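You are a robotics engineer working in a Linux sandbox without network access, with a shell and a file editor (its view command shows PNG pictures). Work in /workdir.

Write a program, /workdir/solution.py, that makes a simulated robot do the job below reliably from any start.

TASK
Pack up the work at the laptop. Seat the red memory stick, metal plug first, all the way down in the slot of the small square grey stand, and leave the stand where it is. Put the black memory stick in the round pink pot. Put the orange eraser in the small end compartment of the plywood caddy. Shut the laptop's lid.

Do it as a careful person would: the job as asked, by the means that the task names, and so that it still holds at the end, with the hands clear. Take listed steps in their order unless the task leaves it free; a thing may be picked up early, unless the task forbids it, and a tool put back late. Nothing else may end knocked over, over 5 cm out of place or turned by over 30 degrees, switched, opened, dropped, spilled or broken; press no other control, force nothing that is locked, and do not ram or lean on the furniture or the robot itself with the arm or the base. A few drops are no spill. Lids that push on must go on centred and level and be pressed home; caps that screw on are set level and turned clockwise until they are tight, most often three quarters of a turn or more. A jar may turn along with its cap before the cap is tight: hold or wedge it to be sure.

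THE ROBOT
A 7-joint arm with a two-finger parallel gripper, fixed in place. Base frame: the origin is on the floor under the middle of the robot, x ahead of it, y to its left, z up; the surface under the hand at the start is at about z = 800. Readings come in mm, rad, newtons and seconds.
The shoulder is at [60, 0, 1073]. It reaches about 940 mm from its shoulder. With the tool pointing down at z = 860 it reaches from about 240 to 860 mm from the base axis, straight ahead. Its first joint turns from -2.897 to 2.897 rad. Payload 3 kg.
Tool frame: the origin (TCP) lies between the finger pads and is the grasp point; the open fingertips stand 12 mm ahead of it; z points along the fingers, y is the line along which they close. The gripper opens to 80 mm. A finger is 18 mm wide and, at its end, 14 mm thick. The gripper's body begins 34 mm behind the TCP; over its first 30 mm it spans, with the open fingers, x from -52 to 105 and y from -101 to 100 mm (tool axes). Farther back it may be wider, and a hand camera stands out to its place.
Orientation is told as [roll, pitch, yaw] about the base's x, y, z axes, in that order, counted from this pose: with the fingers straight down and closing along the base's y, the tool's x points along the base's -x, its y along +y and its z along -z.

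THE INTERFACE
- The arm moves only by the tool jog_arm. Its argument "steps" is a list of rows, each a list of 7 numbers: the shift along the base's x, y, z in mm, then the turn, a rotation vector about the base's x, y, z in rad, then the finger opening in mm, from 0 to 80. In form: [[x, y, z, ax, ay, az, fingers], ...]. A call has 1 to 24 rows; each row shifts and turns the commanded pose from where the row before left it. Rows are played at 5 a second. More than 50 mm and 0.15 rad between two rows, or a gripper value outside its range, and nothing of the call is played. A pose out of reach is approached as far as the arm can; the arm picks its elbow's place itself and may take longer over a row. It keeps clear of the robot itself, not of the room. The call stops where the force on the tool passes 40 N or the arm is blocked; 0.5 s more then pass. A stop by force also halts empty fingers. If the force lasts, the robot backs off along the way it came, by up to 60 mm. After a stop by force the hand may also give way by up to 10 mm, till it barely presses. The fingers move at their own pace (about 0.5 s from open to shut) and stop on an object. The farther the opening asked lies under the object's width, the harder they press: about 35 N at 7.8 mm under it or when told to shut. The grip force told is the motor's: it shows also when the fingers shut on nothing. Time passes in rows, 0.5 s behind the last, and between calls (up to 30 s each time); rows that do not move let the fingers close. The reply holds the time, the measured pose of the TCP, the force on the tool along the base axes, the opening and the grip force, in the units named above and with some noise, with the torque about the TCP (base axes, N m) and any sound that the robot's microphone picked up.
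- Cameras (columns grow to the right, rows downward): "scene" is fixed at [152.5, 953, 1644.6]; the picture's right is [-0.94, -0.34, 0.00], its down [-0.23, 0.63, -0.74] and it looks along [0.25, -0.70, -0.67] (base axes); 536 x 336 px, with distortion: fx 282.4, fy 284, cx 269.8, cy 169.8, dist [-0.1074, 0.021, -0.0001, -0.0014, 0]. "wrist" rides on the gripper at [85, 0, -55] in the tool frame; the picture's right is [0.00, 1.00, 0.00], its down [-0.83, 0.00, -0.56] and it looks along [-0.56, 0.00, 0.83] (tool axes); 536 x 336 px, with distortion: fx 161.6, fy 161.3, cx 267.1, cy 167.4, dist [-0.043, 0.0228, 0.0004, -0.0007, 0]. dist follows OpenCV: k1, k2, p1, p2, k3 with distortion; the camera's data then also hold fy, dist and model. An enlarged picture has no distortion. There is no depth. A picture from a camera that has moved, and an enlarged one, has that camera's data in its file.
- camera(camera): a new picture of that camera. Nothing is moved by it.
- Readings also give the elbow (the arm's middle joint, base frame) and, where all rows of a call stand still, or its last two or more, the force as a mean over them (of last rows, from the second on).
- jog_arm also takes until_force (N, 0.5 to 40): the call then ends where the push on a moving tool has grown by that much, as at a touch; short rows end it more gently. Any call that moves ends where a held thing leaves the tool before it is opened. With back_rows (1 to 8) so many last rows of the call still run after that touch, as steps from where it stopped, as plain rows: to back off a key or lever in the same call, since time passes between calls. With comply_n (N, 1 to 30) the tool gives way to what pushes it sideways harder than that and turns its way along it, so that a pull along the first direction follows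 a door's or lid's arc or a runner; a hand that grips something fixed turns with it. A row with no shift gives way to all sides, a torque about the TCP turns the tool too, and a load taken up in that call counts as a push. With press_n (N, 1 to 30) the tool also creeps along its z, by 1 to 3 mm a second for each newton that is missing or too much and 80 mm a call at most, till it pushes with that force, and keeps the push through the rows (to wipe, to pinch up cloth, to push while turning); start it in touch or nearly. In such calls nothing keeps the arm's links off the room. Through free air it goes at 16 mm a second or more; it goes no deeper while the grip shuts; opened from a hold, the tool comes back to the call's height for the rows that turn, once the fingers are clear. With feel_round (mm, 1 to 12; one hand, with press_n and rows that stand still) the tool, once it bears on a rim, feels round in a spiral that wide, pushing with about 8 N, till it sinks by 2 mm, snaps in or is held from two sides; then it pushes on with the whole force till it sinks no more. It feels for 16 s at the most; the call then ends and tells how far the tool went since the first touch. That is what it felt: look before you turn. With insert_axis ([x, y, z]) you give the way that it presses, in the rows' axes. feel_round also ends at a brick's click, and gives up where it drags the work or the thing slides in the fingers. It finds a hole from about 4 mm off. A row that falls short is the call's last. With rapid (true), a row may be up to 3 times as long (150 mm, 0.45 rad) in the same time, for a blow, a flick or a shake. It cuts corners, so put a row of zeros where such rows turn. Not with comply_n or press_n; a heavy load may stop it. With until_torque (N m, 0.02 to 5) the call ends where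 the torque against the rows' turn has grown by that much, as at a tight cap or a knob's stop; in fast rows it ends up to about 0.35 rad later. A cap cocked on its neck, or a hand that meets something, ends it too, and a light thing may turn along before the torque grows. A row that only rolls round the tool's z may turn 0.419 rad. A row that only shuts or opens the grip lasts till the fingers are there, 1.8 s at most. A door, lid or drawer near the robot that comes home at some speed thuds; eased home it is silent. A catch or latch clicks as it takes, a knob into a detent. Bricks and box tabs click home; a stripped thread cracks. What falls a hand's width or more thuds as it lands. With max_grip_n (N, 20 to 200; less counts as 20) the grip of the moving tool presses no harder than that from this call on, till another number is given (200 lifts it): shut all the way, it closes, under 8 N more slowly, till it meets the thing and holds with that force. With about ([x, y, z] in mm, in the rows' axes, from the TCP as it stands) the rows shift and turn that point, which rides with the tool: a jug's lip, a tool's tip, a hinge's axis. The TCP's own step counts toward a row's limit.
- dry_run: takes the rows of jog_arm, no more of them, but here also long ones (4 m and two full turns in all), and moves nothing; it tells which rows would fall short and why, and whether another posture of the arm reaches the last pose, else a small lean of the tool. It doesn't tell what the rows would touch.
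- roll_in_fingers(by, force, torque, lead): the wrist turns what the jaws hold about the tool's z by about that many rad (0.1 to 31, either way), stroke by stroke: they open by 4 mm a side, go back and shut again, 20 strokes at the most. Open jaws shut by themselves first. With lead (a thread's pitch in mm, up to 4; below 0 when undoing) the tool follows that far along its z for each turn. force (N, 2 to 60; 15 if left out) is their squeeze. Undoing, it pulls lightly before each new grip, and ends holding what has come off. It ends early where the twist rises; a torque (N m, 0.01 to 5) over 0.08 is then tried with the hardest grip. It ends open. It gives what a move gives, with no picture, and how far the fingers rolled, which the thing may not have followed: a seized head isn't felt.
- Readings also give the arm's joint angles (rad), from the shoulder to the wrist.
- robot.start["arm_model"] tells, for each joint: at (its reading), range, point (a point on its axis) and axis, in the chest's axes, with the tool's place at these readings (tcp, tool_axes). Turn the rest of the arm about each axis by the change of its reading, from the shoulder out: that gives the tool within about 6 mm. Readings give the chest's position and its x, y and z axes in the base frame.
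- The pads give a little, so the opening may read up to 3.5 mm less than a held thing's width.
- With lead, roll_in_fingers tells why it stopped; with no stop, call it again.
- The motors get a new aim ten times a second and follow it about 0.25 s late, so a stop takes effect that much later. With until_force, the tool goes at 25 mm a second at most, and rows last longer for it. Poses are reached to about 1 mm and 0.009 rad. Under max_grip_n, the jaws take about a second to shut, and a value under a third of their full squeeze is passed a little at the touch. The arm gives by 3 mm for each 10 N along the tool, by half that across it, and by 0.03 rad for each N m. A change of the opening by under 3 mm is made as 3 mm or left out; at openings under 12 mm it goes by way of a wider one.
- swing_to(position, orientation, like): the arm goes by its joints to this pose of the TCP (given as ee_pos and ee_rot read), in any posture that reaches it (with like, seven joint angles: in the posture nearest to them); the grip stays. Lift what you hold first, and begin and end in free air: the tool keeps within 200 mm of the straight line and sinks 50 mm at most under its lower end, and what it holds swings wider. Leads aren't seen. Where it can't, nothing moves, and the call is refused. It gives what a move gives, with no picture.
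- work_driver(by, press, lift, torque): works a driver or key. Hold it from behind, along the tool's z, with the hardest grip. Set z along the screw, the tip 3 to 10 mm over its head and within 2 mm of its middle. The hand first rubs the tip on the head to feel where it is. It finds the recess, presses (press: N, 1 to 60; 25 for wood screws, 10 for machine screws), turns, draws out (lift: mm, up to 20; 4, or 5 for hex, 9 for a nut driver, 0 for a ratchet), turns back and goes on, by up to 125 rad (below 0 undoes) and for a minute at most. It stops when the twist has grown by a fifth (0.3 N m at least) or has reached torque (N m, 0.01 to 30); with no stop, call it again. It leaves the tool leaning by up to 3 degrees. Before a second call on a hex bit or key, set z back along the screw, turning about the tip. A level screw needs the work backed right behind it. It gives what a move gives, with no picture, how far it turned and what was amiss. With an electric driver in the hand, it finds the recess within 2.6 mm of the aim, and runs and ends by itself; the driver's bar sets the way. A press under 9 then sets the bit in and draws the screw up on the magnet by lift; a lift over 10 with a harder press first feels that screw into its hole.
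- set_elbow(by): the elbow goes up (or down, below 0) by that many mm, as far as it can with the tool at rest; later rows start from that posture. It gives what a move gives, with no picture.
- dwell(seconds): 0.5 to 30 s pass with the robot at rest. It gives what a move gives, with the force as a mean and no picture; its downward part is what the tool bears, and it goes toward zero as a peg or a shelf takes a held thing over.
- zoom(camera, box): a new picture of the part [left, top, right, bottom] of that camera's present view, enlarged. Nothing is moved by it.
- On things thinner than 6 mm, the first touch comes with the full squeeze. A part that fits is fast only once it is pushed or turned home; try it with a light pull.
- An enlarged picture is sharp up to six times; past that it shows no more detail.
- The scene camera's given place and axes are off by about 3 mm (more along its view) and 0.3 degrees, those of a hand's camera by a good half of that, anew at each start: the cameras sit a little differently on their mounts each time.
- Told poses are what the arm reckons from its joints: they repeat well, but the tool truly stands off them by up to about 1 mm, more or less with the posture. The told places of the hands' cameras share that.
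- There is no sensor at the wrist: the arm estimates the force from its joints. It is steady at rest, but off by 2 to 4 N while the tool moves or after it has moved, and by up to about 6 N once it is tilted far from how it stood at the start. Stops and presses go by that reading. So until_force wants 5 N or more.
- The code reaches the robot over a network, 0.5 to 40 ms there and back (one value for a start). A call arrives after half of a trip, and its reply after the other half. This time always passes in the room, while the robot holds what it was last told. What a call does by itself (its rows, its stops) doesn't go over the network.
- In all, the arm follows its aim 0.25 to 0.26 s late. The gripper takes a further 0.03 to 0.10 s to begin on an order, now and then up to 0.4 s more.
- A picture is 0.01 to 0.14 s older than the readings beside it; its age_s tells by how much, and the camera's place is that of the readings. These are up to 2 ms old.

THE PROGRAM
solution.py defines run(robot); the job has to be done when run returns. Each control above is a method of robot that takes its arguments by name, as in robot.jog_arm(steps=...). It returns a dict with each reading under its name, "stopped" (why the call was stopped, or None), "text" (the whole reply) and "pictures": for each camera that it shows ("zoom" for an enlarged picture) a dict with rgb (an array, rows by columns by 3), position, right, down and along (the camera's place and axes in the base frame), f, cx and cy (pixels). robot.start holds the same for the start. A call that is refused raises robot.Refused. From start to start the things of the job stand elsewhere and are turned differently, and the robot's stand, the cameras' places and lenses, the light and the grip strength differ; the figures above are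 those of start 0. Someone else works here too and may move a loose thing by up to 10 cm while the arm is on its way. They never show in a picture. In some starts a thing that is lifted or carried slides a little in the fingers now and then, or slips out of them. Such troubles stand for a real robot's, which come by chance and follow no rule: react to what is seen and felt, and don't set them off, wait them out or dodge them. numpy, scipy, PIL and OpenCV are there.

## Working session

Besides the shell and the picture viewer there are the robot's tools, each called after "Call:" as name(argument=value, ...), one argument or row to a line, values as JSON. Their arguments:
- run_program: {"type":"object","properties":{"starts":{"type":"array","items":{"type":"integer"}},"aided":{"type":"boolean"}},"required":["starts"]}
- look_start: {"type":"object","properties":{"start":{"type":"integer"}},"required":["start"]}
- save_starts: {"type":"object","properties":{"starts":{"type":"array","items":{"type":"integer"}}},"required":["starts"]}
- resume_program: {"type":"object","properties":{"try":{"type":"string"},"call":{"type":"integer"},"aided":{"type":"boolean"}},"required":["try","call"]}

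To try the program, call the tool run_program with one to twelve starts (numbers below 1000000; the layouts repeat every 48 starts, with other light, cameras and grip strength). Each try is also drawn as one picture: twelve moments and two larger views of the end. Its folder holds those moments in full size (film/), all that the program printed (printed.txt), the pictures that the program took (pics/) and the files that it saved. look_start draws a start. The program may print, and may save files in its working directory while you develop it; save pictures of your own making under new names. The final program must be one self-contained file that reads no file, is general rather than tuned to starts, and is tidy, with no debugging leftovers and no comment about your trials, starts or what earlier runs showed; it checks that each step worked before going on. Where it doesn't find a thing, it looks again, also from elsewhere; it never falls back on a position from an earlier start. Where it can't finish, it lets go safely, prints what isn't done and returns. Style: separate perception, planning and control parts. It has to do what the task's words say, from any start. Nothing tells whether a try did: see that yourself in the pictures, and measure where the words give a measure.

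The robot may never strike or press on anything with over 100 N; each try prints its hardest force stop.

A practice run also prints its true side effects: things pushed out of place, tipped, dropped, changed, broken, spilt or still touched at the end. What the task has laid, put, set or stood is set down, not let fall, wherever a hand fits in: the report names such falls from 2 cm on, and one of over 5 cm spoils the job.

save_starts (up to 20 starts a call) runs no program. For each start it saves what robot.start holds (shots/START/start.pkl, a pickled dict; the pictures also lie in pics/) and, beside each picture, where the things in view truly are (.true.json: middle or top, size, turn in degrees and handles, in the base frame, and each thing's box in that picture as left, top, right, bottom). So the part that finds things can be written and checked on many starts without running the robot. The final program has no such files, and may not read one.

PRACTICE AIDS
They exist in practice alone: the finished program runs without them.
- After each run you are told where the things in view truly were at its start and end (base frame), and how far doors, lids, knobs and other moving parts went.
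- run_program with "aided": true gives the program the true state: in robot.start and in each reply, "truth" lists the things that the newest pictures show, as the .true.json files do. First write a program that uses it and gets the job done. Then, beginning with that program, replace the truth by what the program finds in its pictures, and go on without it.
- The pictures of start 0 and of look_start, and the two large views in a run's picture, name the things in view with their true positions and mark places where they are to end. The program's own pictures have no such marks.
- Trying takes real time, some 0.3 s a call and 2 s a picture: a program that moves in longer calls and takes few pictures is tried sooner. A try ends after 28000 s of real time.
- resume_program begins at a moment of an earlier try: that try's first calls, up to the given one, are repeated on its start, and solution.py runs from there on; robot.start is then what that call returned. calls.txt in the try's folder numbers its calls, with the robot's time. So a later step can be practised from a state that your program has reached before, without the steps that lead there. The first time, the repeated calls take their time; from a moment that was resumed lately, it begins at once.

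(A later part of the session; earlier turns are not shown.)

```bash
cd /workdir && cat src/43_things.py
```

```text
# ======================================================================================
# Perception: the things
# ======================================================================================

# For each small thing its colour, the height at which it is sought, and the sides of a square that this
# colour fills and of one that it leaves nearly empty.
SPOT_MARKS = {"red stick": ("red", 5, 12, 50), "black stick": ("black", 5, 12, 50), "eraser": ("orange", 9, 16, 60),
              "pot": ("pink", 25, 32, 110), "stand": ("grey", 12, 32, 72), "caddy": ("plywood", 45, 110, 380)}
FLAT, ON_EDGE, PLUG_DOWN = np.eye(3), turn_x(np.pi / 2), turn_y(np.pi / 2)
HALF_TURN_OF_YAWS = np.arange(12) * np.pi / 12


def likely_spots(view, name, bench, count=3):
    """Points on the bench where this view shows a patch that could be the named thing, the likeliest first."""
    colour, height, inner, outer = SPOT_MARKS[name]
    points = MAP_POINTS + height * UP
    pixels = view.pixels(points)

    def share(mask, side):
        return ndimage.uniform_filter(read_image(mask, pixels), 2 * int(side / MAP_CELL / 2) + 1)

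    def around(mask):
        return (1.4 ** 2 * share(mask, 1.4 * outer) - share(mask, outer)) / (1.4 ** 2 - 1)

    own = view.coloured(colour)
    filled = share(own, inner)
    score = (filled - around(own) + 0.5 * around(view.bare_wood) + 0.2 * share(own, 1.6 * inner)) * (filled > 0.35)
    depth = -bench.local(points)[..., 0]
    score[(depth < 0) | (depth > bench.p[:2] @ bench.R[:2, 0] - 150) | (norm(points - SHOULDER) > 1100)] = 0
    spots = []
    while len(spots) < count and score.max() > 0.6:
        spots.append(points[score == score.max()][0])
        score[norm(points - spots[-1]) < outer / 2] = 0
    return spots


def end_evidence(view, shape, pose):
    """How clearly something sticks out of the coloured part at its +x end, and how clearly it has a plug's holes."""
    up, side = (2, 1) if abs(pose.R[2, 2]) > 0.7 else (1, 2)
    top = np.eye(3)[up] * np.sign(pose.R[2, up]) * shape.tip[up - 1]

    def colours(xs, offsets):
        x, offset = grid(xs, offsets)
        points = pose.place(top + x[:, None] * [1, 0, 0] + offset[:, None] * np.eye(3)[side])
        return view.sample(view.tint * TINT_WEIGHTS, points).reshape(len(xs), len(offsets), 3)

    half = shape.tip[side - 1]
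    xs = np.r_[np.linspace(shape.half[0] + 3, shape.half[0] + 4, 2), np.linspace(shape.ends[1] - 3, shape.ends[1] - 1.5, 4)]
    on, beside = np.median(colours(xs, np.linspace(-0.5, 0.5, 5) * half), 1), colours(xs, [-half - 6, half + 6])
    evidence = np.median(np.minimum(norm(on[:, None] - beside).min(1), 1))
    if shape is not ERASER and up == 2:
        light = colours(shape.ends[1] - HOLE_FROM_TIP + np.arange(-1.5, 1.6, 0.5), [-HOLE_APART / 2, 0, HOLE_APART / 2])[..., 2]
        evidence += np.clip((light[:, 1] - light[:, ::2].max(1)).max(), 0, 0.6)
    return evidence


def body_mask(view, shape, near, within):
    """The pixels of the thing's colour; for black, without the shadows round it."""
    mask = view.coloured(shape.colour)
    if shape.colour == "black":
        patch = next(silhouettes(view, mask, near, within, 4.0, 60), None)
        if patch:
            core = view.fill(view.on_level(patch.middle, near[2]) + 5 * np.vstack([np.eye(3), -np.eye(3)])) & mask
            if core.any():
                _, blue, light = np.median(view.tint[core], 0)
                mask &= (view.tint[..., 2] < 0.72 * light) & (view.tint[..., 1] > 0.55 * blue)
    return mask


def find_carried(view, shape, near, within, scene, like=None):
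    """The pose of a stick or the eraser that rests within so many mm of a point, or None. If it is said to be
    like a pose, it is taken to rest in the same way and to point nearly the same way."""
    corners = np.stack(grid(*[[-1, 1]] * 3), -1) * (np.array(shape.half) - shape.rounding)
    rests = [(FLAT, shape.half[2], 0.0), (ON_EDGE, shape.half[1], 0.1)]
    if shape is not ERASER:
        rests.append((PLUG_DOWN, shape.ends[1], 0.1))
    if like:
        rests = [max(rests, key=lambda rest: abs(rest[0][2] @ like.R[2]))]
    for patch in silhouettes(view, body_mask(view, shape, near, within), near, within, 2.5, 60):
        fits = []
        for top in scene.support_heights(view.on_level(patch.middle, TABLE + 12)):
            for attitude, height, doubt in rests:
                pose, misfit = patch.fit(corners, shape.rounding, attitude, top + height, HALF_TURN_OF_YAWS, 0.6)
                fits.append((misfit + doubt + 0.1 * (top > TABLE), pose))
        misfit, pose = min(fits, key=lambda fit: fit[0])
        if misfit > 0.7 + 0.6 / view.scale(pose.p) or patch.cut_off.mean() > 0.5:
            continue
        if is_upright(pose):
            return pose
        either_way = [pose, Pose(pose.p, turn_z(np.pi) @ pose.R)]
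        evidence = [way.R[:, 0] @ like.R[:, 0] if like else end_evidence(view, shape, way) for way in either_way]
        if max(evidence) > 0.15:
            return either_way[np.argmax(evidence)]
    return None


def pot_outline():
    return np.vstack([radius * level(np.arange(32) * np.pi / 16) + height * UP for radius, height in POT_PROFILE])


def find_pot(view, near, within):
    for patch in silhouettes(view, view.coloured("pink"), near, within, 2.0, 400, gap=6):
        pose, misfit = patch.fit(pot_outline(), 0.0, FLAT, TABLE, [0.0], 2.0)
        if misfit < 2.0 and patch.cut_off.mean() < 0.5:
            return pose
    return None


def caddy_outline():
    x, y, z = grid([-1, 1], [-1, 1], [0, CADDY_HEIGHT])
    return np.c_[x * CADDY_HALF[0], y * CADDY_HALF[1], z]


def find_caddy(view, near, within):
    """The caddy's pose. The black lead that stands beside the small end compartment tells its ends apart."""
    for patch in silhouettes(view, view.coloured("plywood"), near, within, 9.0, 9000, gap=30):
        pose, misfit = patch.fit(caddy_outline(), 0.0, FLAT, TABLE, HALF_TURN_OF_YAWS, 3.0)
        if misfit > 4.5 or patch.cut_off.mean() > 0.45:
            continue
        either_way = [pose, pose @ Pose.flat(0, 0, 0, np.pi)]
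        angle, aside = grid(np.linspace(0.35, np.pi - 0.35, 15), np.linspace(-8, 8, 9))
        arch = np.c_[69 + aside, 54 * np.cos(angle), CADDY_HEIGHT + 54 * np.sin(angle)].reshape(15, 9, 3)
        darkness = [view.sample(view.coloured("black"), way.place(arch.reshape(-1, 3))).reshape(15, 9).max(1).mean()
                    for way in either_way]
        return either_way[np.argmax(darkness)]
    return None


def seen_block_edges(frame, x_span, y_span, height, camera):
    """The edges that outline a block whose top lies in this frame: those of its foot on the sides that show."""
    edges = rectangle_edges(x_span, y_span, 0)
    outward = np.cross(edges[:, 1] - edges[:, 0], UP)
    edges[dot(outward, frame.local(camera) - edges[:, 0]) > 0, :, 2] = -height
    return edges


def fit_stand(view, guess, usable, widths, with_slot=True, free_height=False):
    """The stand's pose, refined on its edges, and the share of them that was found."""
    (x, y), (slot_x, slot_y) = STAND_HALF, SLOT_HALF
    edges = seen_block_edges(guess, (-x, x), (-y, y), STAND_HEIGHT, view.camera.p)
    if with_slot:
        edges = np.vstack([edges, rectangle_edges((-slot_x, slot_x), (-slot_y, slot_y), 0)])
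    values, share = fit_edges(view, lambda values: Pose.flat(*values).place(edges), np.r_[guess.p, guess.yaw],
                              np.array([10, 10, 5 if free_height else 0.01, 0.3]),
                              np.maximum(view.scale(guess.p) * np.array(widths), 2), usable)
    return Pose.flat(*values), share


def find_stand(view, near, within, with_slot=True):
    (x, y), top = STAND_HALF, TABLE + STAND_HEIGHT
    patches = [("grey", 1.0, (2 - x, x - 2), (2 - y, y - 2)), ("contrast", -1.5, (4 - x, x - 4), (4 - y, y - 4))]
    for sign in (1, -1):
        patches += [("contrast", 0.3, (sign * x, sign * x), (-y, y)), ("contrast", 0.3, (-x, x), (sign * y, sign * y))]
    if with_slot:
        patches += [("dark", 1.0, (-5, 5), (-1, 1)), ("dark", -1.0, (-12, 12), (-9, 9))]
    guess, score = match_pattern([view], patches, np.r_[near[:2], top], within, np.arange(30) * np.pi / 30, 1.0)
    if score < (1.7 if with_slot else 0.9):
        return None
    pose, share = fit_stand(view, guess, view.unblocked, [2.0, 1.0, 0.5], with_slot)
    return pose, score, share


def find_plug(view, tip):
    """The pose of a downward plug's tip, told by its two holes. The height is taken from the pose expected,
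    whose x lies along the plug's width."""
    facing = np.sign(tip.local(view.camera.p)[1])
    holes_at = np.array([0, facing * RED_STICK.tip[1], HOLE_FROM_TIP])
    axis, cell = np.arange(-9, 9.01, 0.1), 0.1
    x, z = np.meshgrid(axis, axis, indexing="ij")
    face = tip.place(holes_at + np.stack([x, 0 * x, z], -1))
    light = view.sample(np.log(view.rgb.mean(-1) + 10), face)
    square = ndimage.uniform_filter(light, 15)
    darker = np.min([np.roll(square, (i, j), (0, 1)) for i, j in ((20, 0), (-20, 0), (0, 21), (0, -21))], 0) - square
    apart = int(HOLE_APART / cell)
    pair = np.minimum(darker[:-apart], darker[apart:])[10:-10, 25:-25]
    if pair.max() < 0.08:
        return None
    first = np.add(np.unravel_index(pair.argmax(), pair.shape), (10, 25))
    holes = []
    for i, j in (first, first + (apart, 0)):
        part = np.s_[max(i - 18, 0):i + 19, j - 18:j + 19]
        weights = np.maximum(square[i, j] + 0.6 * darker[i, j] - light[part], 0)
        holes.append(np.average(face[part], (0, 1), np.repeat(weights[..., None], 3, -1)))
    holes = view.on_level(view.pixels(np.array(holes)), tip.p[2] + HOLE_FROM_TIP)
    R = turn_z(heading(holes[1] - holes[0]))
    return Pose(holes.mean(0) - R @ holes_at, R), pair.max(), norm(holes[1] - holes[0])


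def spot_laptop(views, bench):
    """The open laptop, roughly: a grey palm rest before a dark keyboard, on wood."""
    y, front = LAPTOP_HALF_WIDTH, -LAPTOP_DEPTH
    patches = [("grey", 1.0, (front + 5, front + 85), (10 - y, y - 10)), ("black", 1.0, (front + 105, -25), (25 - y, y - 25)),
               ("wood", 0.5, (front - 35, front - 10), (-y, y)), ("wood", 0.25, (front, -60), (y + 10, y + 30)),
               ("wood", 0.25, (front, -60), (-y - 30, -y - 10))]
    middle = bench.place([-350, 0, HINGE_HEIGHT])
    pose, score = match_pattern(views, patches, middle, 800, bench.yaw + rad(np.arange(-45, 46, 5)), 10.0)
    return pose, score


def fit_laptop(view, guess, angles, width):
    """The laptop's pose and its lid's angle, which lies near one of these, and the share of the edges found."""
    y = LAPTOP_HALF_WIDTH
    base = seen_block_edges(guess.shifted(-2 * UP), (-LAPTOP_DEPTH, 0), (-y, y), HINGE_HEIGHT - 2, view.camera.p)
    base = base[[0, 2, 3]] - 2 * UP
    lid = rectangle_edges((20, LAPTOP_DEPTH), (-y, y), -LID_BACK / 2)[:3]

    def edges_of(values):
        pose = Pose.flat(*values[:2], guess.p[2], values[2])
        return np.vstack([pose.place(base), lid_frame(pose, values[3]).place(lid)])

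    def strength(values):
        edges = edges_of(values)[3:]
        points = edges[:, 0] + np.linspace(0, 1, 30)[:, None, None] * (edges[:, 1] - edges[:, 0])
        return view.sample(blurred, points).mean()

    scale, slack = view.scale(guess.p), np.array([30, 30, 0.2, 0.2])
    blurred, values = cv2.GaussianBlur(view.contrast, (0, 0), 1.5), np.r_[guess.p[:2], guess.yaw, 0]
    values, _ = fit_edges(view, lambda values: edges_of(values)[:3], values, slack,
                          np.maximum(scale * width * np.array([1, 0.5, 0.25]), 2), view.unblocked)
    values[3] = max(angles, key=lambda angle: strength(np.r_[values[:3], angle]))
    values, share = fit_edges(view, edges_of, values, slack, np.maximum(scale * np.array([5, 3]), 2), view.unblocked)
    return Pose.flat(*values[:2], guess.p[2], values[2]), values[3], share
```

```bash
cd /workdir && sed -n 1,330p src/50_plan.py
```

```text
# ======================================================================================
# Planning
# ======================================================================================

class NoWay(Exception):
    """A step can't be planned or carried out as things stand."""


@dataclass
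class Load:
    """A thing in the hand: its shape, its pose in the tool's frame, and its width between the jaws."""
    shape: Shape
    in_tool: Pose
    width: float

    def spheres(self):
        outline = self.shape.outline()
        return np.c_[self.in_tool.place(outline[:, :3]), outline[:, 3]]


@dataclass
class Reach:
    """A pose for the tool, the straight way into it, and the posture in which that way begins."""
    tool: Pose
    way_out: np.ndarray
    joints: np.ndarray
    cost: float
    clearance: float
    index: int

    @property
    def entry(self):
        return self.tool.shifted(self.way_out)


def shortfall(value, wanted):
    """0 where the value is at least what is wanted, rising to 1 where it is 0."""
    return (np.maximum(wanted - value, 0) / wanted) ** 2


def finger_corners(opening):
    x, y, side = grid([-FINGER_HALF_WIDTH, FINGER_HALF_WIDTH], [0, 14], [-1, 1])
    return np.c_[x, side * (opening / 2 + y), np.full(len(x), FINGER_TIP)]


class Space:
    """Clearances and postures of the arm among the things of a scene."""
    LAST_JOINT_VALUES = np.arange(JOINT_LOW[6] + 0.02, JOINT_HIGH[6], 0.035)

    def __init__(self, scene, opening, load=None, without=(), horizon=55.0):
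        self.plan, self.horizon = scene.plan, horizon
        self.boxes = scene.obstacles(without)
        self.fingers = finger_spheres(opening)
        self.carried = load.spheres() if load else np.zeros((0, 4))

    def from_boxes(self, centres, radii):
        """Least distance, up to the horizon, of each set of spheres (N, K, 3) from the things."""
        least = np.full(len(centres), self.horizon)
        middle = centres.mean(0)
        sweep = norm(centres - middle).max(0) + radii + self.horizon
        for box in self.boxes:
            close = box.distance(middle) < sweep
            if close.any():
                least = np.minimum(least, (box.distance(centres[:, close]) - radii[close]).min(-1))
        return least

    def _from_clutter(self, centres, radii, layer, top):
        beside = self.plan.read(layer, centres)
        return (np.hypot(beside, np.maximum(centres[..., 2] - top, 0)) - radii).min(-1)

    def _solid_clearance(self, centres, radii):
        least = np.minimum(self.from_boxes(centres, radii), (centres[..., 2] - radii).min(-1) - TABLE)
        for layer in self.plan.layers[1:] if self.plan else ():
            least = np.minimum(least, self._from_clutter(centres, radii, *layer))
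        return np.minimum(least, self_clearance(centres, radii))

    def _arm_clearance(self, joints):
        spheres = arm_spheres(joints)
        return np.minimum(self._solid_clearance(*spheres), shoulder_clearance(joints, *spheres))

    def hand_clearance(self, tools):
        """Least distance of the hand and its load from things; only fingers and load may near the table."""
        body = self._solid_clearance(tools.place(HAND_SPHERES[:, :3]), HAND_SPHERES[:, 3])
        tip = np.vstack([self.fingers, self.carried])
        return np.minimum(body, self.from_boxes(tools.place(tip[:, :3]), tip[:, 3]))

    def clutter_cost(self, tools):
        """The height of low clutter is only roughly known, so a hand close over it is second best."""
        if not self.plan:
            return 0.0
        gap = self._from_clutter(tools.place(HAND_SPHERES[:, :3]), HAND_SPHERES[:, 3], *self.plan.layers[0])
        return 3 * np.minimum(shortfall(gap, 10), 4)

    def clearance(self, joints):
        """Least distance of the whole arm, with fingers and load, from everything."""
        tools, _ = arm_frames(joints)
        hand = np.vstack([HAND_SPHERES, self.fingers, self.carried])
        centres = tools.place(hand[:, :3])
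        least = np.minimum.reduce([self._solid_clearance(centres, hand[:, 3]), self._arm_clearance(joints),
                                   shoulder_clearance(joints, centres, hand[:, 3])])
        if self.plan:
            least = np.minimum(least, self._from_clutter(centres, hand[:, 3], *self.plan.layers[0]))
        return least

    def posture_cost(self, joints):
        _, frames = arm_frames(joints)
        margin = np.minimum(joints - JOINT_LOW, JOINT_HIGH - joints)
        margin[..., 3] = np.minimum(2.5 * (JOINT_HIGH[3] - joints[..., 3]), 0.8 * (joints[..., 3] - 0.5))
        gap = self._arm_clearance(joints)
        elbow_low = np.maximum(SHOULDER[2] + 80 - frames["elbow"][..., 2], 0) / 40
        return (5 * shortfall(margin, 0.3).sum(-1) + 8 * shortfall(gap, 35) + np.where(gap < 4, np.inf, 0)
                + 2 * frames["elbow_axis"][..., 2] ** 2 + elbow_low + 0.25 * joints[..., 2] ** 2
                + 0.1 * joints[..., 4] ** 2 + 1.5 * shortfall(np.abs(joints[..., 5]), 0.3))

    def best_postures(self, tools, near, pull=0.1, last_joint=None):
        """For each pose the posture of least cost, and that cost, which is infinite where there is none."""
        options = postures(tools, self.LAST_JOINT_VALUES if last_joint is None else last_joint)
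        costs = np.full(options.shape[:2], np.inf)
        real = ~np.isnan(options[..., 0])
        if real.any():
            costs[real] = self.posture_cost(options[real])
            away = np.abs(options - np.reshape(near, (-1, 1, 7))).sum(-1)
            costs[real] += pull * away[real]
        rows, best = np.arange(len(costs)), costs.argmin(1)
        return options[rows, best], costs[rows, best]

    def follow(self, tools, joints):
        """The postures in which the arm gets to these poses by a short move from the given postures."""
        joints = np.reshape(joints, (-1, 7))
        found, costs = self.best_postures(tools, joints, 3.0, joints[:, 6:] + np.linspace(-0.45, 0.45, 37))
        moved = np.abs(found - joints)
        smooth = np.isfinite(costs) & (np.nan_to_num(moved, nan=9).max(-1) < 1.0)
        return found, np.where(smooth, costs - 3.0 * np.nan_to_num(moved).sum(-1), np.inf)

    def choose(self, tools, ways_out, costs, near, wanted=12.0, least=2.0, pull=0.1, limit=400):
        """The best of many candidate poses, each with its straight way out and its own cost."""
        ways_out = np.broadcast_to(ways_out, tools.p.shape)
        costs = np.broadcast_to(costs, len(tools.p)) + np.where(within_reach(tools), 0, np.inf)
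        gap = np.full(len(costs), np.inf)
        for share in np.linspace(0, 1, 1 + int(np.ceil(norm(ways_out).max() / 12))):
            alive = np.flatnonzero(np.isfinite(costs) & (gap >= least))
            if len(alive):
                gap[alive] = np.minimum(gap[alive], self.hand_clearance(tools[alive].shifted(share * ways_out[alive])))
        alive = np.flatnonzero(np.isfinite(costs) & (gap >= least))
        if not len(alive):
            raise NoWay("the hand has no room")
        so_far = costs[alive] + 10 * shortfall(gap[alive], wanted) + self.clutter_cost(tools[alive])
        order, best = np.argsort(so_far)[:limit], None
        for begin in range(0, len(order), 20):
            batch = order[begin:begin + 20]
            if best and so_far[batch[0]] >= best.cost:
                break
            index = alive[batch]
            at_goal, goal_cost = self.best_postures(tools[index], near, pull)
            at_entry, entry_cost = self.follow(tools[index].shifted(ways_out[index]), np.nan_to_num(at_goal))
            total = so_far[batch] + goal_cost + 0.3 * entry_cost
            k = total.argmin()
            if np.isfinite(total[k]) and (best is None or total[k] < best.cost):
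                best = Reach(tools[index[k]], ways_out[index[k]], at_entry[k], total[k], gap[index[k]], index[k])
        if best is None:
            raise NoWay("the arm can't reach it")
        return best

    def _retreats(self, joints):
        """Postures on straight ways from a posture into free air: up, towards the robot, and back along the tool."""
        tool, _ = arm_frames(joints)
        inward = -level(heading(tool.p - SHOULDER))
        ways = unit(np.array([UP, UP + inward, 0.3 * UP + inward, 0.3 * UP - tool.R[:, 2]]))
        found, last = [], np.tile(joints, (len(ways), 1))
        for distance in (35, 80, 140, 210):
            last, costs = self.follow(Pose(tool.p + distance * ways, np.tile(tool.R, (len(ways), 1, 1))), last)
            last, ways = last[np.isfinite(costs)], ways[np.isfinite(costs)]
            found += list(last)
            if not len(ways):
                break
        return found

    def _transit_clearance(self, joints):
        """As clearance, but the bench counts as much nearer, for loose things on it may have been moved."""
        tip = np.vstack([self.fingers, self.carried])
        lowest = arm_frames(joints)[0].place(tip[:, :3])[..., 2].min(-1)
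        return np.minimum(self.clearance(joints), (lowest - TABLE) / 3.5)

    def route(self, start, goal, wanted=25.0):
        """Postures through which the arm swings clear of things: the shortest way over a lazily tested roadmap."""
        ends, random = np.array([start, goal]), np.random.default_rng(0)
        places, gaps = arm_frames(ends)[0].p, self._transit_clearance(ends)

        def are_clear(joints):
            """Near the route's ends less distance is due."""
            from_ends = norm(arm_frames(joints)[0].p[:, None] - places)
            due = np.minimum(wanted, (gaps - 0.3 * np.abs(gaps) - 0.5 + 0.1 * from_ends).min(1))
            return self._transit_clearance(joints) >= due

        def is_open(a, b):
            joints = a + np.linspace(0, 1, 3 + int(np.abs(b - a).max() / 0.03))[:, None] * (b - a)
            return are_clear(joints[1::6]).all() and are_clear(joints).all()

        if is_open(start, goal):
            return [goal]
        nodes, tested = np.array([start, goal] + self._retreats(start) + self._retreats(goal)), {}
        for spread in (0.15, 0.25, 0.4, 0.6):
            a, b = nodes[random.integers(len(nodes), size=(2, 70))]
            more = a + random.random((70, 1)) * (b - a) + random.normal(0, spread, (70, 7))
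            more = np.clip(more, JOINT_LOW + 0.1, JOINT_HIGH - 0.1)
            nodes = np.vstack([nodes, more[are_clear(more)][:30]])
            way = shortest_way(nodes, is_open, tested)
            if way:
                return way
        raise NoWay("there is no clear way for the arm")


def shortest_way(nodes, is_open, tested, patience=250):
    """The nodes on the shortest way from node 0 to node 1, testing only the legs that it would take."""
    lengths = 0.3 + norm((nodes[:, None] - nodes) * [1.5, 1.5, 1, 1, 0.6, 0.6, 0.4])
    for _ in range(patience):
        for (a, b), is_clear in tested.items():
            if not is_clear:
                lengths[a, b] = lengths[b, a] = np.inf
        _, before = dijkstra(lengths, indices=1, return_predecessors=True)
        if before[0] < 0:
            return None
        way = [0]
        while way[-1] != 1:
            way.append(before[way[-1]])
        for leg in map(frozenset, zip(way, way[1:])):
            if leg not in tested:
                tested[leg] = is_open(*nodes[list(leg)])
            if not tested[leg]:
                break
        else:
            return list(nodes[way[1:]])
    return None


def within_reach(tools):
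    """A quick test: can the wrist lie near enough to the shoulder, and not too near?"""
    z = tools.R[..., 2]
    span = tools.p - TOOL_LENGTH * z - SHOULDER
    along = dot(span, z)
    across = norm(span - along[..., None] * z)
    return (np.hypot(along, across - WRIST_OFFSET) < 716) & (np.hypot(along, across + WRIST_OFFSET) > 215)


# ----- looking -----

def plan_look(space, target, distances, near, slant=rad(35), yaws=None):
    """A pose from which the hand's camera looks steeply down on a point, with nothing in between."""
    yaws = np.arange(0, 2 * np.pi, np.pi / 8) if yaws is None else yaws
    outward = level(heading(target - SHOULDER))
    yaw, pitch, distance, lean, side = grid(yaws, rad([0, 14, 28]), distances, np.linspace(0, slant, 4), [-1, 0, 1])
    R = turn_z(yaw) @ turn_y(pitch) @ TOOL_DOWN
    back = (turn_z(side * rad(70)) @ -outward) * np.sin(lean)[:, None] + np.cos(lean)[:, None] * UP
    tools = Pose(target + distance[:, None] * back - R @ CAMERA_IN_TOOL.p, R)
    sight = np.einsum("nji,nj->ni", R @ CAMERA_IN_TOOL.R, -back)
    in_view = (np.abs(sight[:, 0]) < 0.6 * sight[:, 2]) & (sight[:, 1] < -0.05 * sight[:, 2]) \
        & (sight[:, 1] > -0.72 * sight[:, 2]) & ((lean > 0) | (side == 0))
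    line = target + (np.linspace(0.3, 1, 10)[:, None] * distance)[..., None] * back
    for box in space.boxes:
        in_view &= (box.distance(line) > 12).all(0)
    costs = 6 * lean + 0.02 * (distance - min(distances)) + 0.5 * pitch + np.where(in_view, 0, np.inf)
    return space.choose(tools, np.zeros(3), costs, near, wanted=35, least=15, pull=0.5, limit=120)


def plan_survey(space, azimuth, near, pitch=0.0):
    """A pose high over the bench from which the hand's camera takes in the part that lies this way;
    with a pitch, the wall behind it."""
    radius, height = grid([360, 400, 320], [1150, 1200])
    R = turn_z(azimuth) @ turn_y(-pitch) @ TOOL_DOWN
    places = SHOULDER * [1, 1, 0] + radius[:, None] * level(azimuth) + height[:, None] * UP
    tools = Pose(places + TOOL_LENGTH * (R[:, 2] + UP), np.broadcast_to(R, (len(places), 3, 3)))
    return space.choose(tools, np.zeros(3), np.arange(len(places)), near, wanted=50, least=30)


# ----- picking up -----

@dataclass
class Grasps:
    """Candidate grasps of one thing: its pose, the tool's poses, a cost for each, and the width gripped."""
    thing: Pose
    tools: Pose
    costs: np.ndarray
    width: float

    def load(self, shape, index):
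        return Load(shape, self.tools[index].inverse() @ self.thing, self.width)


def lying_grasps(shape, pose, tilts, pointing=(1, -1), forward=0.0, costs=0.0):
    """Grasps across a lying thing. The tool leans so that its fingers point towards the thing's end
    `pointing` (+1 or -1), which sticks out; they hold it at the other end, or `forward` of that, with the
    camera on either side."""
    flat = abs(pose.R[2, 2]) > 0.7
    half_height, width = (shape.half[2], 2 * shape.half[1]) if flat else (shape.half[1], 2 * shape.half[2])
    k, end, camera_ahead = grid(np.arange(len(tilts)), pointing, [False, True])
    tilt, cost = rad(tilts)[k], np.broadcast_to(costs, len(tilts))[k]
    along = pose.yaw + np.where(end > 0, 0, np.pi)
    R = turn_z(along) @ turn_y(-tilt) @ turn_z(np.pi * camera_ahead) @ TOOL_DOWN
    rear = np.where(end > 0, shape.holdable[0], -shape.holdable[1])
    inset = np.interp(tilt, rad([0, 12, 25, 50]), [-8.0, -4.0, 4.0, 7.0]) + 0.5 * (half_height - 4) + forward
    floor_gap = 1.5 + 0.3 * (half_height - 4)
    lowest_corner = pose.p + (rear + inset)[:, None] * level(along) + (floor_gap - half_height) * UP
    corner = np.c_[np.where(camera_ahead, -1, 1) * FINGER_HALF_WIDTH, 0 * tilt, FINGER_TIP + 0 * tilt]
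    tools = Pose(lowest_corner - (R @ corner[..., None])[..., 0], R)
    return Grasps(pose, tools, cost, width)


def end_to_end_grasps(shape, pose):
    """Grasps of a lying thing by its two ends, for where the hand has no room across it."""
    tilt, flip = grid(rad([0, -12, 12]), [0, np.pi])
    R = turn_z(pose.yaw + np.pi / 2 + flip) @ turn_y(tilt) @ TOOL_DOWN
    half_height = shape.half[2] if abs(pose.R[2, 2]) > 0.7 else shape.half[1]
    tips = pose.place(shape.middle) + (1.5 - half_height + FINGER_HALF_WIDTH * np.abs(np.sin(tilt)))[:, None] * UP
    tools = Pose(tips - FINGER_TIP * R[..., 2], R)
    return Grasps(pose, tools, 3 + 3 * np.abs(tilt), shape.ends[1] - shape.ends[0])


def open_for(width):
    return min(width + 18, WIDE_OPEN)


def pick_way_out(tools):
    return 45 * unit(UP - 0.6 * tools.R[..., 2])


def plan_pick(scene, shape, grasps, index, near, cost=0.0):
    space = Space(scene, open_for(grasps.width), without=[shape.name])
    tools = grasps.tools[[index]]
```

```bash
cd /workdir && sed -n 330,600p src/50_plan.py; cat src/60_arm.py
```

```text
    tools = grasps.tools[[index]]
    return space.choose(tools, pick_way_out(tools), cost, near, wanted=11, least=3)


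@dataclass
class Transfer:
    pick: Reach
    load: Load
    place: Reach

    @property
    def cost(self):
        return self.pick.cost + self.place.cost


def plan_transfer(scene, shape, families, near, plan_place, good_enough=0.0):
    """Of all grasps in these families, the one for which picking and placing together cost least."""
    picks, best, reason = [], None, NoWay("it has no grasp")
    for grasps in families:
        for index, cost in enumerate(grasps.costs):
            try:
                picks.append((plan_pick(scene, shape, grasps, index, near, cost), grasps.load(shape, index)))
            except NoWay as error:
                reason = error
    for pick, load in sorted(picks, key=lambda option: option[0].cost):
        if best and best.cost <= pick.cost + good_enough:
            break
        try:
            transfer = Transfer(pick, load, plan_place(scene, load, pick.joints))
        except NoWay as error:
            reason = error
            continue
        if best is None or transfer.cost < best.cost:
            best = transfer
    if best is None:
        raise reason
    return best


# ----- setting down on the bench -----

def free_spots(scene, near_to, without, count=14, room=45.0):
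    """Points of bare bench in easy reach, well away from everything, with a cost for each."""
    x, y = grid(np.arange(-300, 700, 25.0), np.arange(-700, 701, 25.0))
    spots = np.c_[x, y, np.full(len(x), TABLE + 5)]
    gap = scene.plan.read(scene.plan.to_covered, spots)
    for box in scene.obstacles(without):
        gap = np.minimum(gap, box.distance(spots))
    from_base = norm(spots[:, :2] - SHOULDER[:2])
    costs = norm(spots[:, :2] - near_to[:2]) / 200 + 4 * shortfall(gap, 2 * room) + ((from_base - 430) / 130) ** 2
    chosen = []
    for k in np.argsort(costs):
        if gap[k] >= room and all(norm(spots[k] - spots[j]) > 45 for j in chosen):
            chosen.append(k)
            if len(chosen) == count:
                break
    if not chosen:
        raise NoWay("there is no free spot on the bench")
    return spots[chosen] - 5 * UP, costs[chosen]


def poses_on_spots(spots, spot_costs, attitude, height):
    """A thing in this attitude, turned every way on each spot; the poses and their costs."""
    k, yaw = grid(np.arange(len(spots)), np.arange(0, 2 * np.pi, np.pi / 8))
    return Pose(spots[k] + height * UP, turn_z(yaw) @ attitude), spot_costs[k]


def plan_stand_up(scene, load, near):
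    """Where and how to stand the stick on its plug."""
    name = [load.shape.name]
    things, costs = poses_on_spots(*free_spots(scene, arm_frames(near)[0].p, name), PLUG_DOWN, load.shape.ends[1])
    space = Space(scene, open_for(load.width), load, without=name)
    return space.choose(things @ load.in_tool.inverse(), 45 * UP, costs, near, wanted=13, least=4, pull=0.25)


def plan_lay_down(scene, load, near):
    """Where and how to lay the thing down so that it is easy to take again with a leaning hand."""
    shape, name = load.shape, [load.shape.name]
    flat = abs(load.in_tool.R[2, 2]) > abs(load.in_tool.R[2, 1])
    attitude = np.eye(3) if flat else turn_x(np.pi / 2)
    if (attitude @ load.in_tool.R.T)[2, 2] > 0:
        attitude = attitude @ turn_x(np.pi)
    if abs(load.in_tool.R[2, 0]) > 0.75:
        raise NoWay("it can't be laid down from this grasp")
    spots = free_spots(scene, arm_frames(near)[0].p, name)
    things, costs = poses_on_spots(*spots, attitude, shape.half[2 if flat else 1])
    lying = Pose.flat(0, 0, 0, 0)
    leaning = lying_grasps(shape, lying, [42], [1]).tools[1] if shape is ERASER else lying_grasps(shape, lying, [29], [1]).tools[0]
    space = Space(scene, open_for(load.width), without=name)
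    again = Pose(things.p, turn_z(things.yaw)) @ leaning
    costs = costs + space.best_postures(again, near, 0.0)[1] + 10 * shortfall(space.hand_clearance(again), 11)
    space = Space(scene, open_for(load.width), load, without=name)
    return space.choose(things @ load.in_tool.inverse(), 45 * UP, costs, near, wanted=11, least=3, pull=0.25)


def plan_relocation(scene, shape, near):
    """Moves a thing that can't be taken well where it lies to a free spot."""
    pose = scene.poses[shape.name]
    to_middle = (shape.holdable[1] - shape.holdable[0]) / 2 - 1
    families = [lying_grasps(shape, pose, [0], [1], to_middle), lying_grasps(shape, pose, [12, 25, 42], costs=2.0),
                end_to_end_grasps(shape, pose)]
    return plan_transfer(scene, shape, families, near, plan_lay_down, good_enough=8)


# ----- the stand -----

def upright_grasps(pose):
    """Grasps of a stick that stands on its plug: from above, across its width, leaning either way."""
    tilt, flip = grid(rad([0, 10, -10, 20, 30, 40]), [0, np.pi])
    R = turn_z(heading(pose.R[:, 1]) + np.pi / 2 + flip) @ turn_y(-tilt) @ TOOL_DOWN
    tools = Pose(pose.p + (10 + 2 * np.abs(np.sin(tilt)))[:, None] * UP - 3.5 * R[..., 2], R)
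    return Grasps(pose, tools, 3 * np.abs(tilt), 2 * RED_STICK.half[1])


def seated_stick(stand, turned=0.0):
    turned = np.asarray(turned, float)
    place = np.broadcast_to([0, 0, RED_STICK.ends[1] - PLUG_LENGTH], turned.shape + (3,))
    return stand @ Pose(place, turn_z(turned + np.pi / 2) @ PLUG_DOWN)


def plan_seat(scene, load, near):
    """The tool's pose with the stick home in the slot, and the way down to it."""
    tools = seated_stick(scene.poses["stand"], [0, np.pi]) @ load.in_tool.inverse()
    space = Space(scene, open_for(load.width), without=[load.shape.name, "stand"])
    return space.choose(tools, 50 * UP, 0.0, near, wanted=20, least=3)


def plan_push(scene, point, near):
    """Shut fingertips on a point, from above."""
    yaw, tilt = grid(np.arange(0, 2 * np.pi, np.pi / 8), rad([0, 15, -15]))
    R = turn_z(yaw) @ turn_y(tilt) @ TOOL_DOWN
    space = Space(scene, 0, without=[RED_STICK.name, "stand"])
    return space.choose(Pose(point - FINGER_TIP * R[..., 2], R), 40 * UP, 10 * np.abs(tilt), near, wanted=20, pull=0.3)


# ----- the pot and the caddy -----

def fall_cost(fall):
    return fall / 6 + np.maximum(fall - 15, 0) / 2.5 + np.maximum(fall - 40, 0)


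def plan_into_pot(scene, load, near):
    """The stick hangs steeply in the pot, as low as the fingers, which can't follow it in, allow."""
    pot, shape, opening = scene.poses["pot"], load.shape, load.width + 8
    yaw, pitch = grid(np.arange(0, 2 * np.pi, np.pi / 12), rad(np.arange(-80, 81, 5)))
    R = turn_z(yaw) @ turn_y(pitch) @ TOOL_DOWN
    ends = load.in_tool.place([[x, 0, 0] for x in shape.ends])
    tip, tail = ends[np.argsort(-norm(ends))]
    along = R @ unit(tip - tail)
    lowest_finger = (finger_corners(opening) @ R[:, 2].T).min(0)
    lowest_stick = (load.spheres()[:, :3] @ R[:, 2].T).min(0)
    height = np.maximum(POT_HEIGHT + 3 - lowest_finger, POT_FLOOR + 1 - lowest_stick)
    in_pot = (R @ tip - 18 * along) * [1, 1, 0]
    tools = Pose(pot.p - in_pot + height[:, None] * UP, R)
    fall = height + (R @ load.in_tool.place(shape.middle))[:, 2] - POT_HEIGHT / 2
    from_pot = Space(Scene({"pot": pot}), opening).from_boxes(tools.place(HAND_SPHERES[:, :3]), HAND_SPHERES[:, 3])
    costs = fall_cost(fall) + 10 * shortfall(from_pot, 8) + 4 * (1 + along[:, 2])
    costs[(along[:, 2] > -np.sin(rad(58))) | (from_pot < 3)] = np.inf
    space = Space(scene, opening, without=[shape.name, "pot"])
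    return space.choose(tools, 58 * UP, costs, near, wanted=12, least=3, pull=0.15)


def plan_into_caddy(scene, load, near, seed=0):
    """Searches the tool's poses for one that holds the eraser low in the end compartment, clear of the walls."""
    caddy, random = scene.poses["caddy"], np.random.default_rng(seed)
    space = Space(scene, load.width + 7, load, without=[load.shape.name], horizon=12.0)
    (x0, y0), (x1, y1) = COMPARTMENT
    outward = level(heading(caddy.place([x1, 0, 0]) - SHOULDER))
    middle, corners = load.in_tool.place(load.shape.middle), load.spheres()[:, :3]

    def candidates(values):
        x, y, lift, yaw, lean_x, lean_y, out_x, out_y = values.T
        lean = Rotation.from_rotvec(np.c_[lean_x, lean_y, 0 * x]).as_matrix()
        R = lean @ turn_z(yaw) @ TOOL_DOWN
        above_lowest = (R @ middle)[:, 2] - (corners @ R[:, 2].T).min(0)
        centre = caddy.place(np.c_[x, y, CADDY_FLOOR + lift + above_lowest])
        tools = Pose(centre - R @ middle, R)
        rise = np.maximum(CADDY_HEIGHT + 14 - CADDY_FLOOR - lift, 20)
        ways_out = rise[:, None] * np.c_[out_x, out_y, np.ones(len(x))]
        fall = np.maximum(lift, lift + above_lowest - load.shape.half[2] - 8)
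        return tools, ways_out, fall_cost(fall)

    def score(values):
        tools, ways_out, costs = candidates(values)
        gap = np.min([space.hand_clearance(tools.shifted(s * ways_out)) for s in (0, 0.15, 0.35, 0.6, 0.85, 1)], 0)
        stretch = np.max([stretched(tools.shifted(s * ways_out)) for s in (0, 1)], 0)
        return costs + 10 * shortfall(gap, 9) + 2 * np.maximum(4 - gap, 0) + np.maximum(stretch - 700, 0) ** 2 / 50

    low = np.array([x0 + 10, y0 + 10, 1.5, -np.inf, -1.2, -1.2, -0.9, -0.9])
    high = np.array([x1 - 10, y1 - 10, 45, np.inf, 1.2, 1.2, 0.9, 0.9])
    lean = rad(22) * np.cross(outward, UP)[:2]
    elites = []
    for yaw in caddy.yaw + np.arange(4) * np.pi / 2:
        mean = np.r_[(x0 + x1) / 2, 0, 14, yaw, lean, 0, 0]
        spread = np.diag(np.square([10, 22, 12, 0.35, 0.3, 0.3, 0.15, 0.15]))
        for generation in range(14):
            values = np.clip(random.multivariate_normal(mean, spread, 130), low, high)
            scores = score(values)
            elite = values[np.argsort(scores)[:20]]
            spread = 0.4 * spread + 0.6 * (elite - mean).T @ (elite - mean) / len(elite)
            mean = elite.mean(0)
            if generation == 5 and scores.min() > 45:
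                break
        elites.append(elite)
    return space.choose(*candidates(np.vstack(elites)), near, wanted=9, least=2.5, pull=0.1)


def stretched(tools):
    """The least distance from the shoulder to the wrist with the tool in these poses."""
    z = tools.R[..., 2]
    span = tools.p - TOOL_LENGTH * z - SHOULDER
    along = dot(span, z)
    return np.hypot(along, norm(span - along[..., None] * z) - WRIST_OFFSET)


# ----- the lid -----

LID_PUSH_RADIUS = LAPTOP_DEPTH - 20


def lid_arc(laptop, side, R, angles):
    """Poses in which the shut fingers lie on the back of the lid, near its free edge, at these angles."""
    lids = lid_frame(laptop, angles)
    on_lid = lids.place(np.array([[LID_PUSH_RADIUS, side, -LID_BACK]]))[:, 0]
    tips = finger_corners(0) @ R.T
    leading = (tips @ lids.R[..., 2].T).max(0)
    return Pose(on_lid - FINGER_TIP * R[:, 2] - (leading - lids.R[..., 2] @ (FINGER_TIP * R[:, 2]))[:, None]
                * lids.R[..., 2], np.broadcast_to(R, lids.R.shape))


def plan_shut_lid(scene, near):
    """The Reach behind the lid, and the place along its edge at which the fingers push."""
    laptop = scene.poses["laptop"]
    side, flip, tilt = grid([0, 35, -35, 70, -70, 105, -105], [0, np.pi], rad([0, 10, 20]))
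    R = turn_z(laptop.yaw) @ turn_y(-tilt) @ turn_z(flip) @ TOOL_DOWN
    angles = np.linspace(scene.lid_angle + rad(7), 0, 8)
    arcs = [lid_arc(laptop, s, r, angles) for s, r in zip(side, R)]
    around = Space(scene, 0, without=["lid"])
    costs = np.abs(side) / 50 + 4 * tilt
    for k, arc in enumerate(arcs):
        beside = Space(scene, 0, without=["laptop"]).hand_clearance(arc).min()
        costs[k] += 10 * shortfall(beside, 25) + (around.best_postures(arc[-1:], near, 0)[1][0] if beside > 5 else np.inf)
    starts = Pose(np.array([arc.p[0] for arc in arcs]), R)
    reach = Space(scene, 0).choose(starts, 50 * UP, costs, near, wanted=12, least=4)
    return reach, side[reach.index]


# ----- whole transfers -----

def plan_red_upright(scene, near):
    grasps = lying_grasps(RED_STICK, scene.poses[RED_STICK.name], [24, 29, 44, 47], [1])
    return plan_transfer(scene, RED_STICK, [grasps], near, plan_stand_up, good_enough=5)


def plan_red_into_stand(scene, near):
    return plan_transfer(scene, RED_STICK, [upright_grasps(scene.poses[RED_STICK.name])], near, plan_seat)


def plan_black_into_pot(scene, near):
    grasps = lying_grasps(BLACK_STICK, scene.poses[BLACK_STICK.name], [0, 12, 24, 29, 44], [1])
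    return plan_transfer(scene, BLACK_STICK, [grasps], near, plan_into_pot, good_enough=5)


def plan_eraser_into_caddy(scene, near):
    grasps = lying_grasps(ERASER, scene.poses[ERASER.name], [42, 25], costs=[0, 1.5])
    return plan_transfer(scene, ERASER, [grasps], near, plan_into_caddy, good_enough=13)


# ======================================================================================
# Control
# ======================================================================================

class Arm:
    """The robot's controls. It keeps track of the commanded pose, from which all rows are counted."""
    ROWS_IN_CALL, TURN_IN_ROW, TURN_IN_SWING = 24, 0.1, 0.9

    def __init__(self, robot):
        self.robot = robot
        self._read(robot.start)
        self.aim, self.opening = self.tool, self.width
        self.lens = Lens.of(robot.start["pictures"]["wrist"])

    def _read(self, reply):
        attitude = Rotation.from_euler("xyz", reply["ee_rot"]).as_matrix() @ TOOL_DOWN
        self.tool = Pose(np.array(reply["ee_pos"], float), attitude)
        self.joints = np.array(reply["joint angles"], float)
        self.force = np.array(reply.get("mean force", reply["ft_force"]), float)
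        self.width = float(reply["width"])

    def _call(self, control, **arguments):
        try:
            reply = getattr(self.robot, control)(**arguments)
        except self.robot.Refused as refusal:
            raise NoWay(f"the robot refused to move ({refusal})")
        if "ee_pos" in reply:
            self._read(reply)
        return reply

    def follow(self, path, **options):
        """Plays one row for each pose of the path. Tells whether the tool got to its end."""
        for begin in range(0, len(path.p), self.ROWS_IN_CALL):
            part = path[begin:begin + self.ROWS_IN_CALL]
            places, attitudes = np.vstack([self.aim.p, part.p]), np.concatenate([self.aim.R[None], part.R])
            turns = rotvec(attitudes[1:] @ np.swapaxes(attitudes[:-1], 1, 2))
            rows = np.c_[np.diff(places, axis=0), turns, np.full(len(turns), self.opening)]
            reply = self._call("jog_arm", steps=rows.tolist(), **options)
            if reply["stopped"]:
                on_line = "on the row's line" in reply["stopped"]
                self.aim = nearest_on(Pose(places, attitudes), self.tool.p) if on_line else self.tool
                return False
            self.aim = part[-1]
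        return True

    def line(self, goal, step=15.0, **options):
        """Goes straight to a pose. Tells whether the tool got there."""
        distance, angle = self.aim.gap(goal)
        rows = int(np.ceil(max(distance / step, angle / self.TURN_IN_ROW, 1)))
        return self.follow(self.aim.towards(goal, np.arange(1, rows + 1) / rows), **options)

    def shift(self, by, step=15.0, **options):
        return self.line(self.aim.shifted(by), step, **options)

    def rest(self, rows=2):
        self.follow(self.aim.towards(self.aim, np.zeros(rows)))

    def set_opening(self, opening):
        if abs(opening - self.opening) > 0.5:
            self.opening = float(opening)
            self.rest(3)

    def swing(self, goal):
        """Goes to a posture on the straight way between the joint angles."""
        start = self.joints
        parts = int(np.ceil(np.abs(goal - start).max() / self.TURN_IN_SWING))
        for share in np.arange(1, parts + 1) / max(parts, 1):
            joints = start + share * (goal - start)
            tool, _ = arm_frames(joints)
            angles = Rotation.from_matrix(tool.R @ TOOL_DOWN).as_euler("xyz")
            reply = self._call("swing_to", position=tool.p.tolist(), orientation=angles.tolist(), like=joints.tolist())
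            self.aim = self.tool if reply["stopped"] else tool
            if reply["stopped"]:
                raise NoWay("the arm was stopped on its way")

    def photo(self, camera="wrist"):
        picture = self._call("camera", camera=camera)["pictures"][camera]
        return View(picture, self.tool, self.width) if camera == "wrist" else View(picture)

    def close_up(self, point, radius):
        """An enlarged picture from the hand's camera that shows this much round a point."""
        box = self.lens.window((self.tool @ CAMERA_IN_TOOL).local(point), radius)
        picture = self._call("zoom", camera="wrist", box=box.tolist())["pictures"]["zoom"]
        return View(picture, self.tool, self.width)


def nearest_on(path, point):
    """The pose on a path that lies nearest to a point."""
    steps = np.diff(path.p, axis=0)
    shares = np.clip(dot(point - path.p[:-1], steps) / np.maximum(dot(steps, steps), 1e-9), 0, 1)
    k = norm(path.p[:-1] + shares[:, None] * steps - point).argmin()
    return path[k].towards(path[k + 1], shares[k:k + 1])[0]
```

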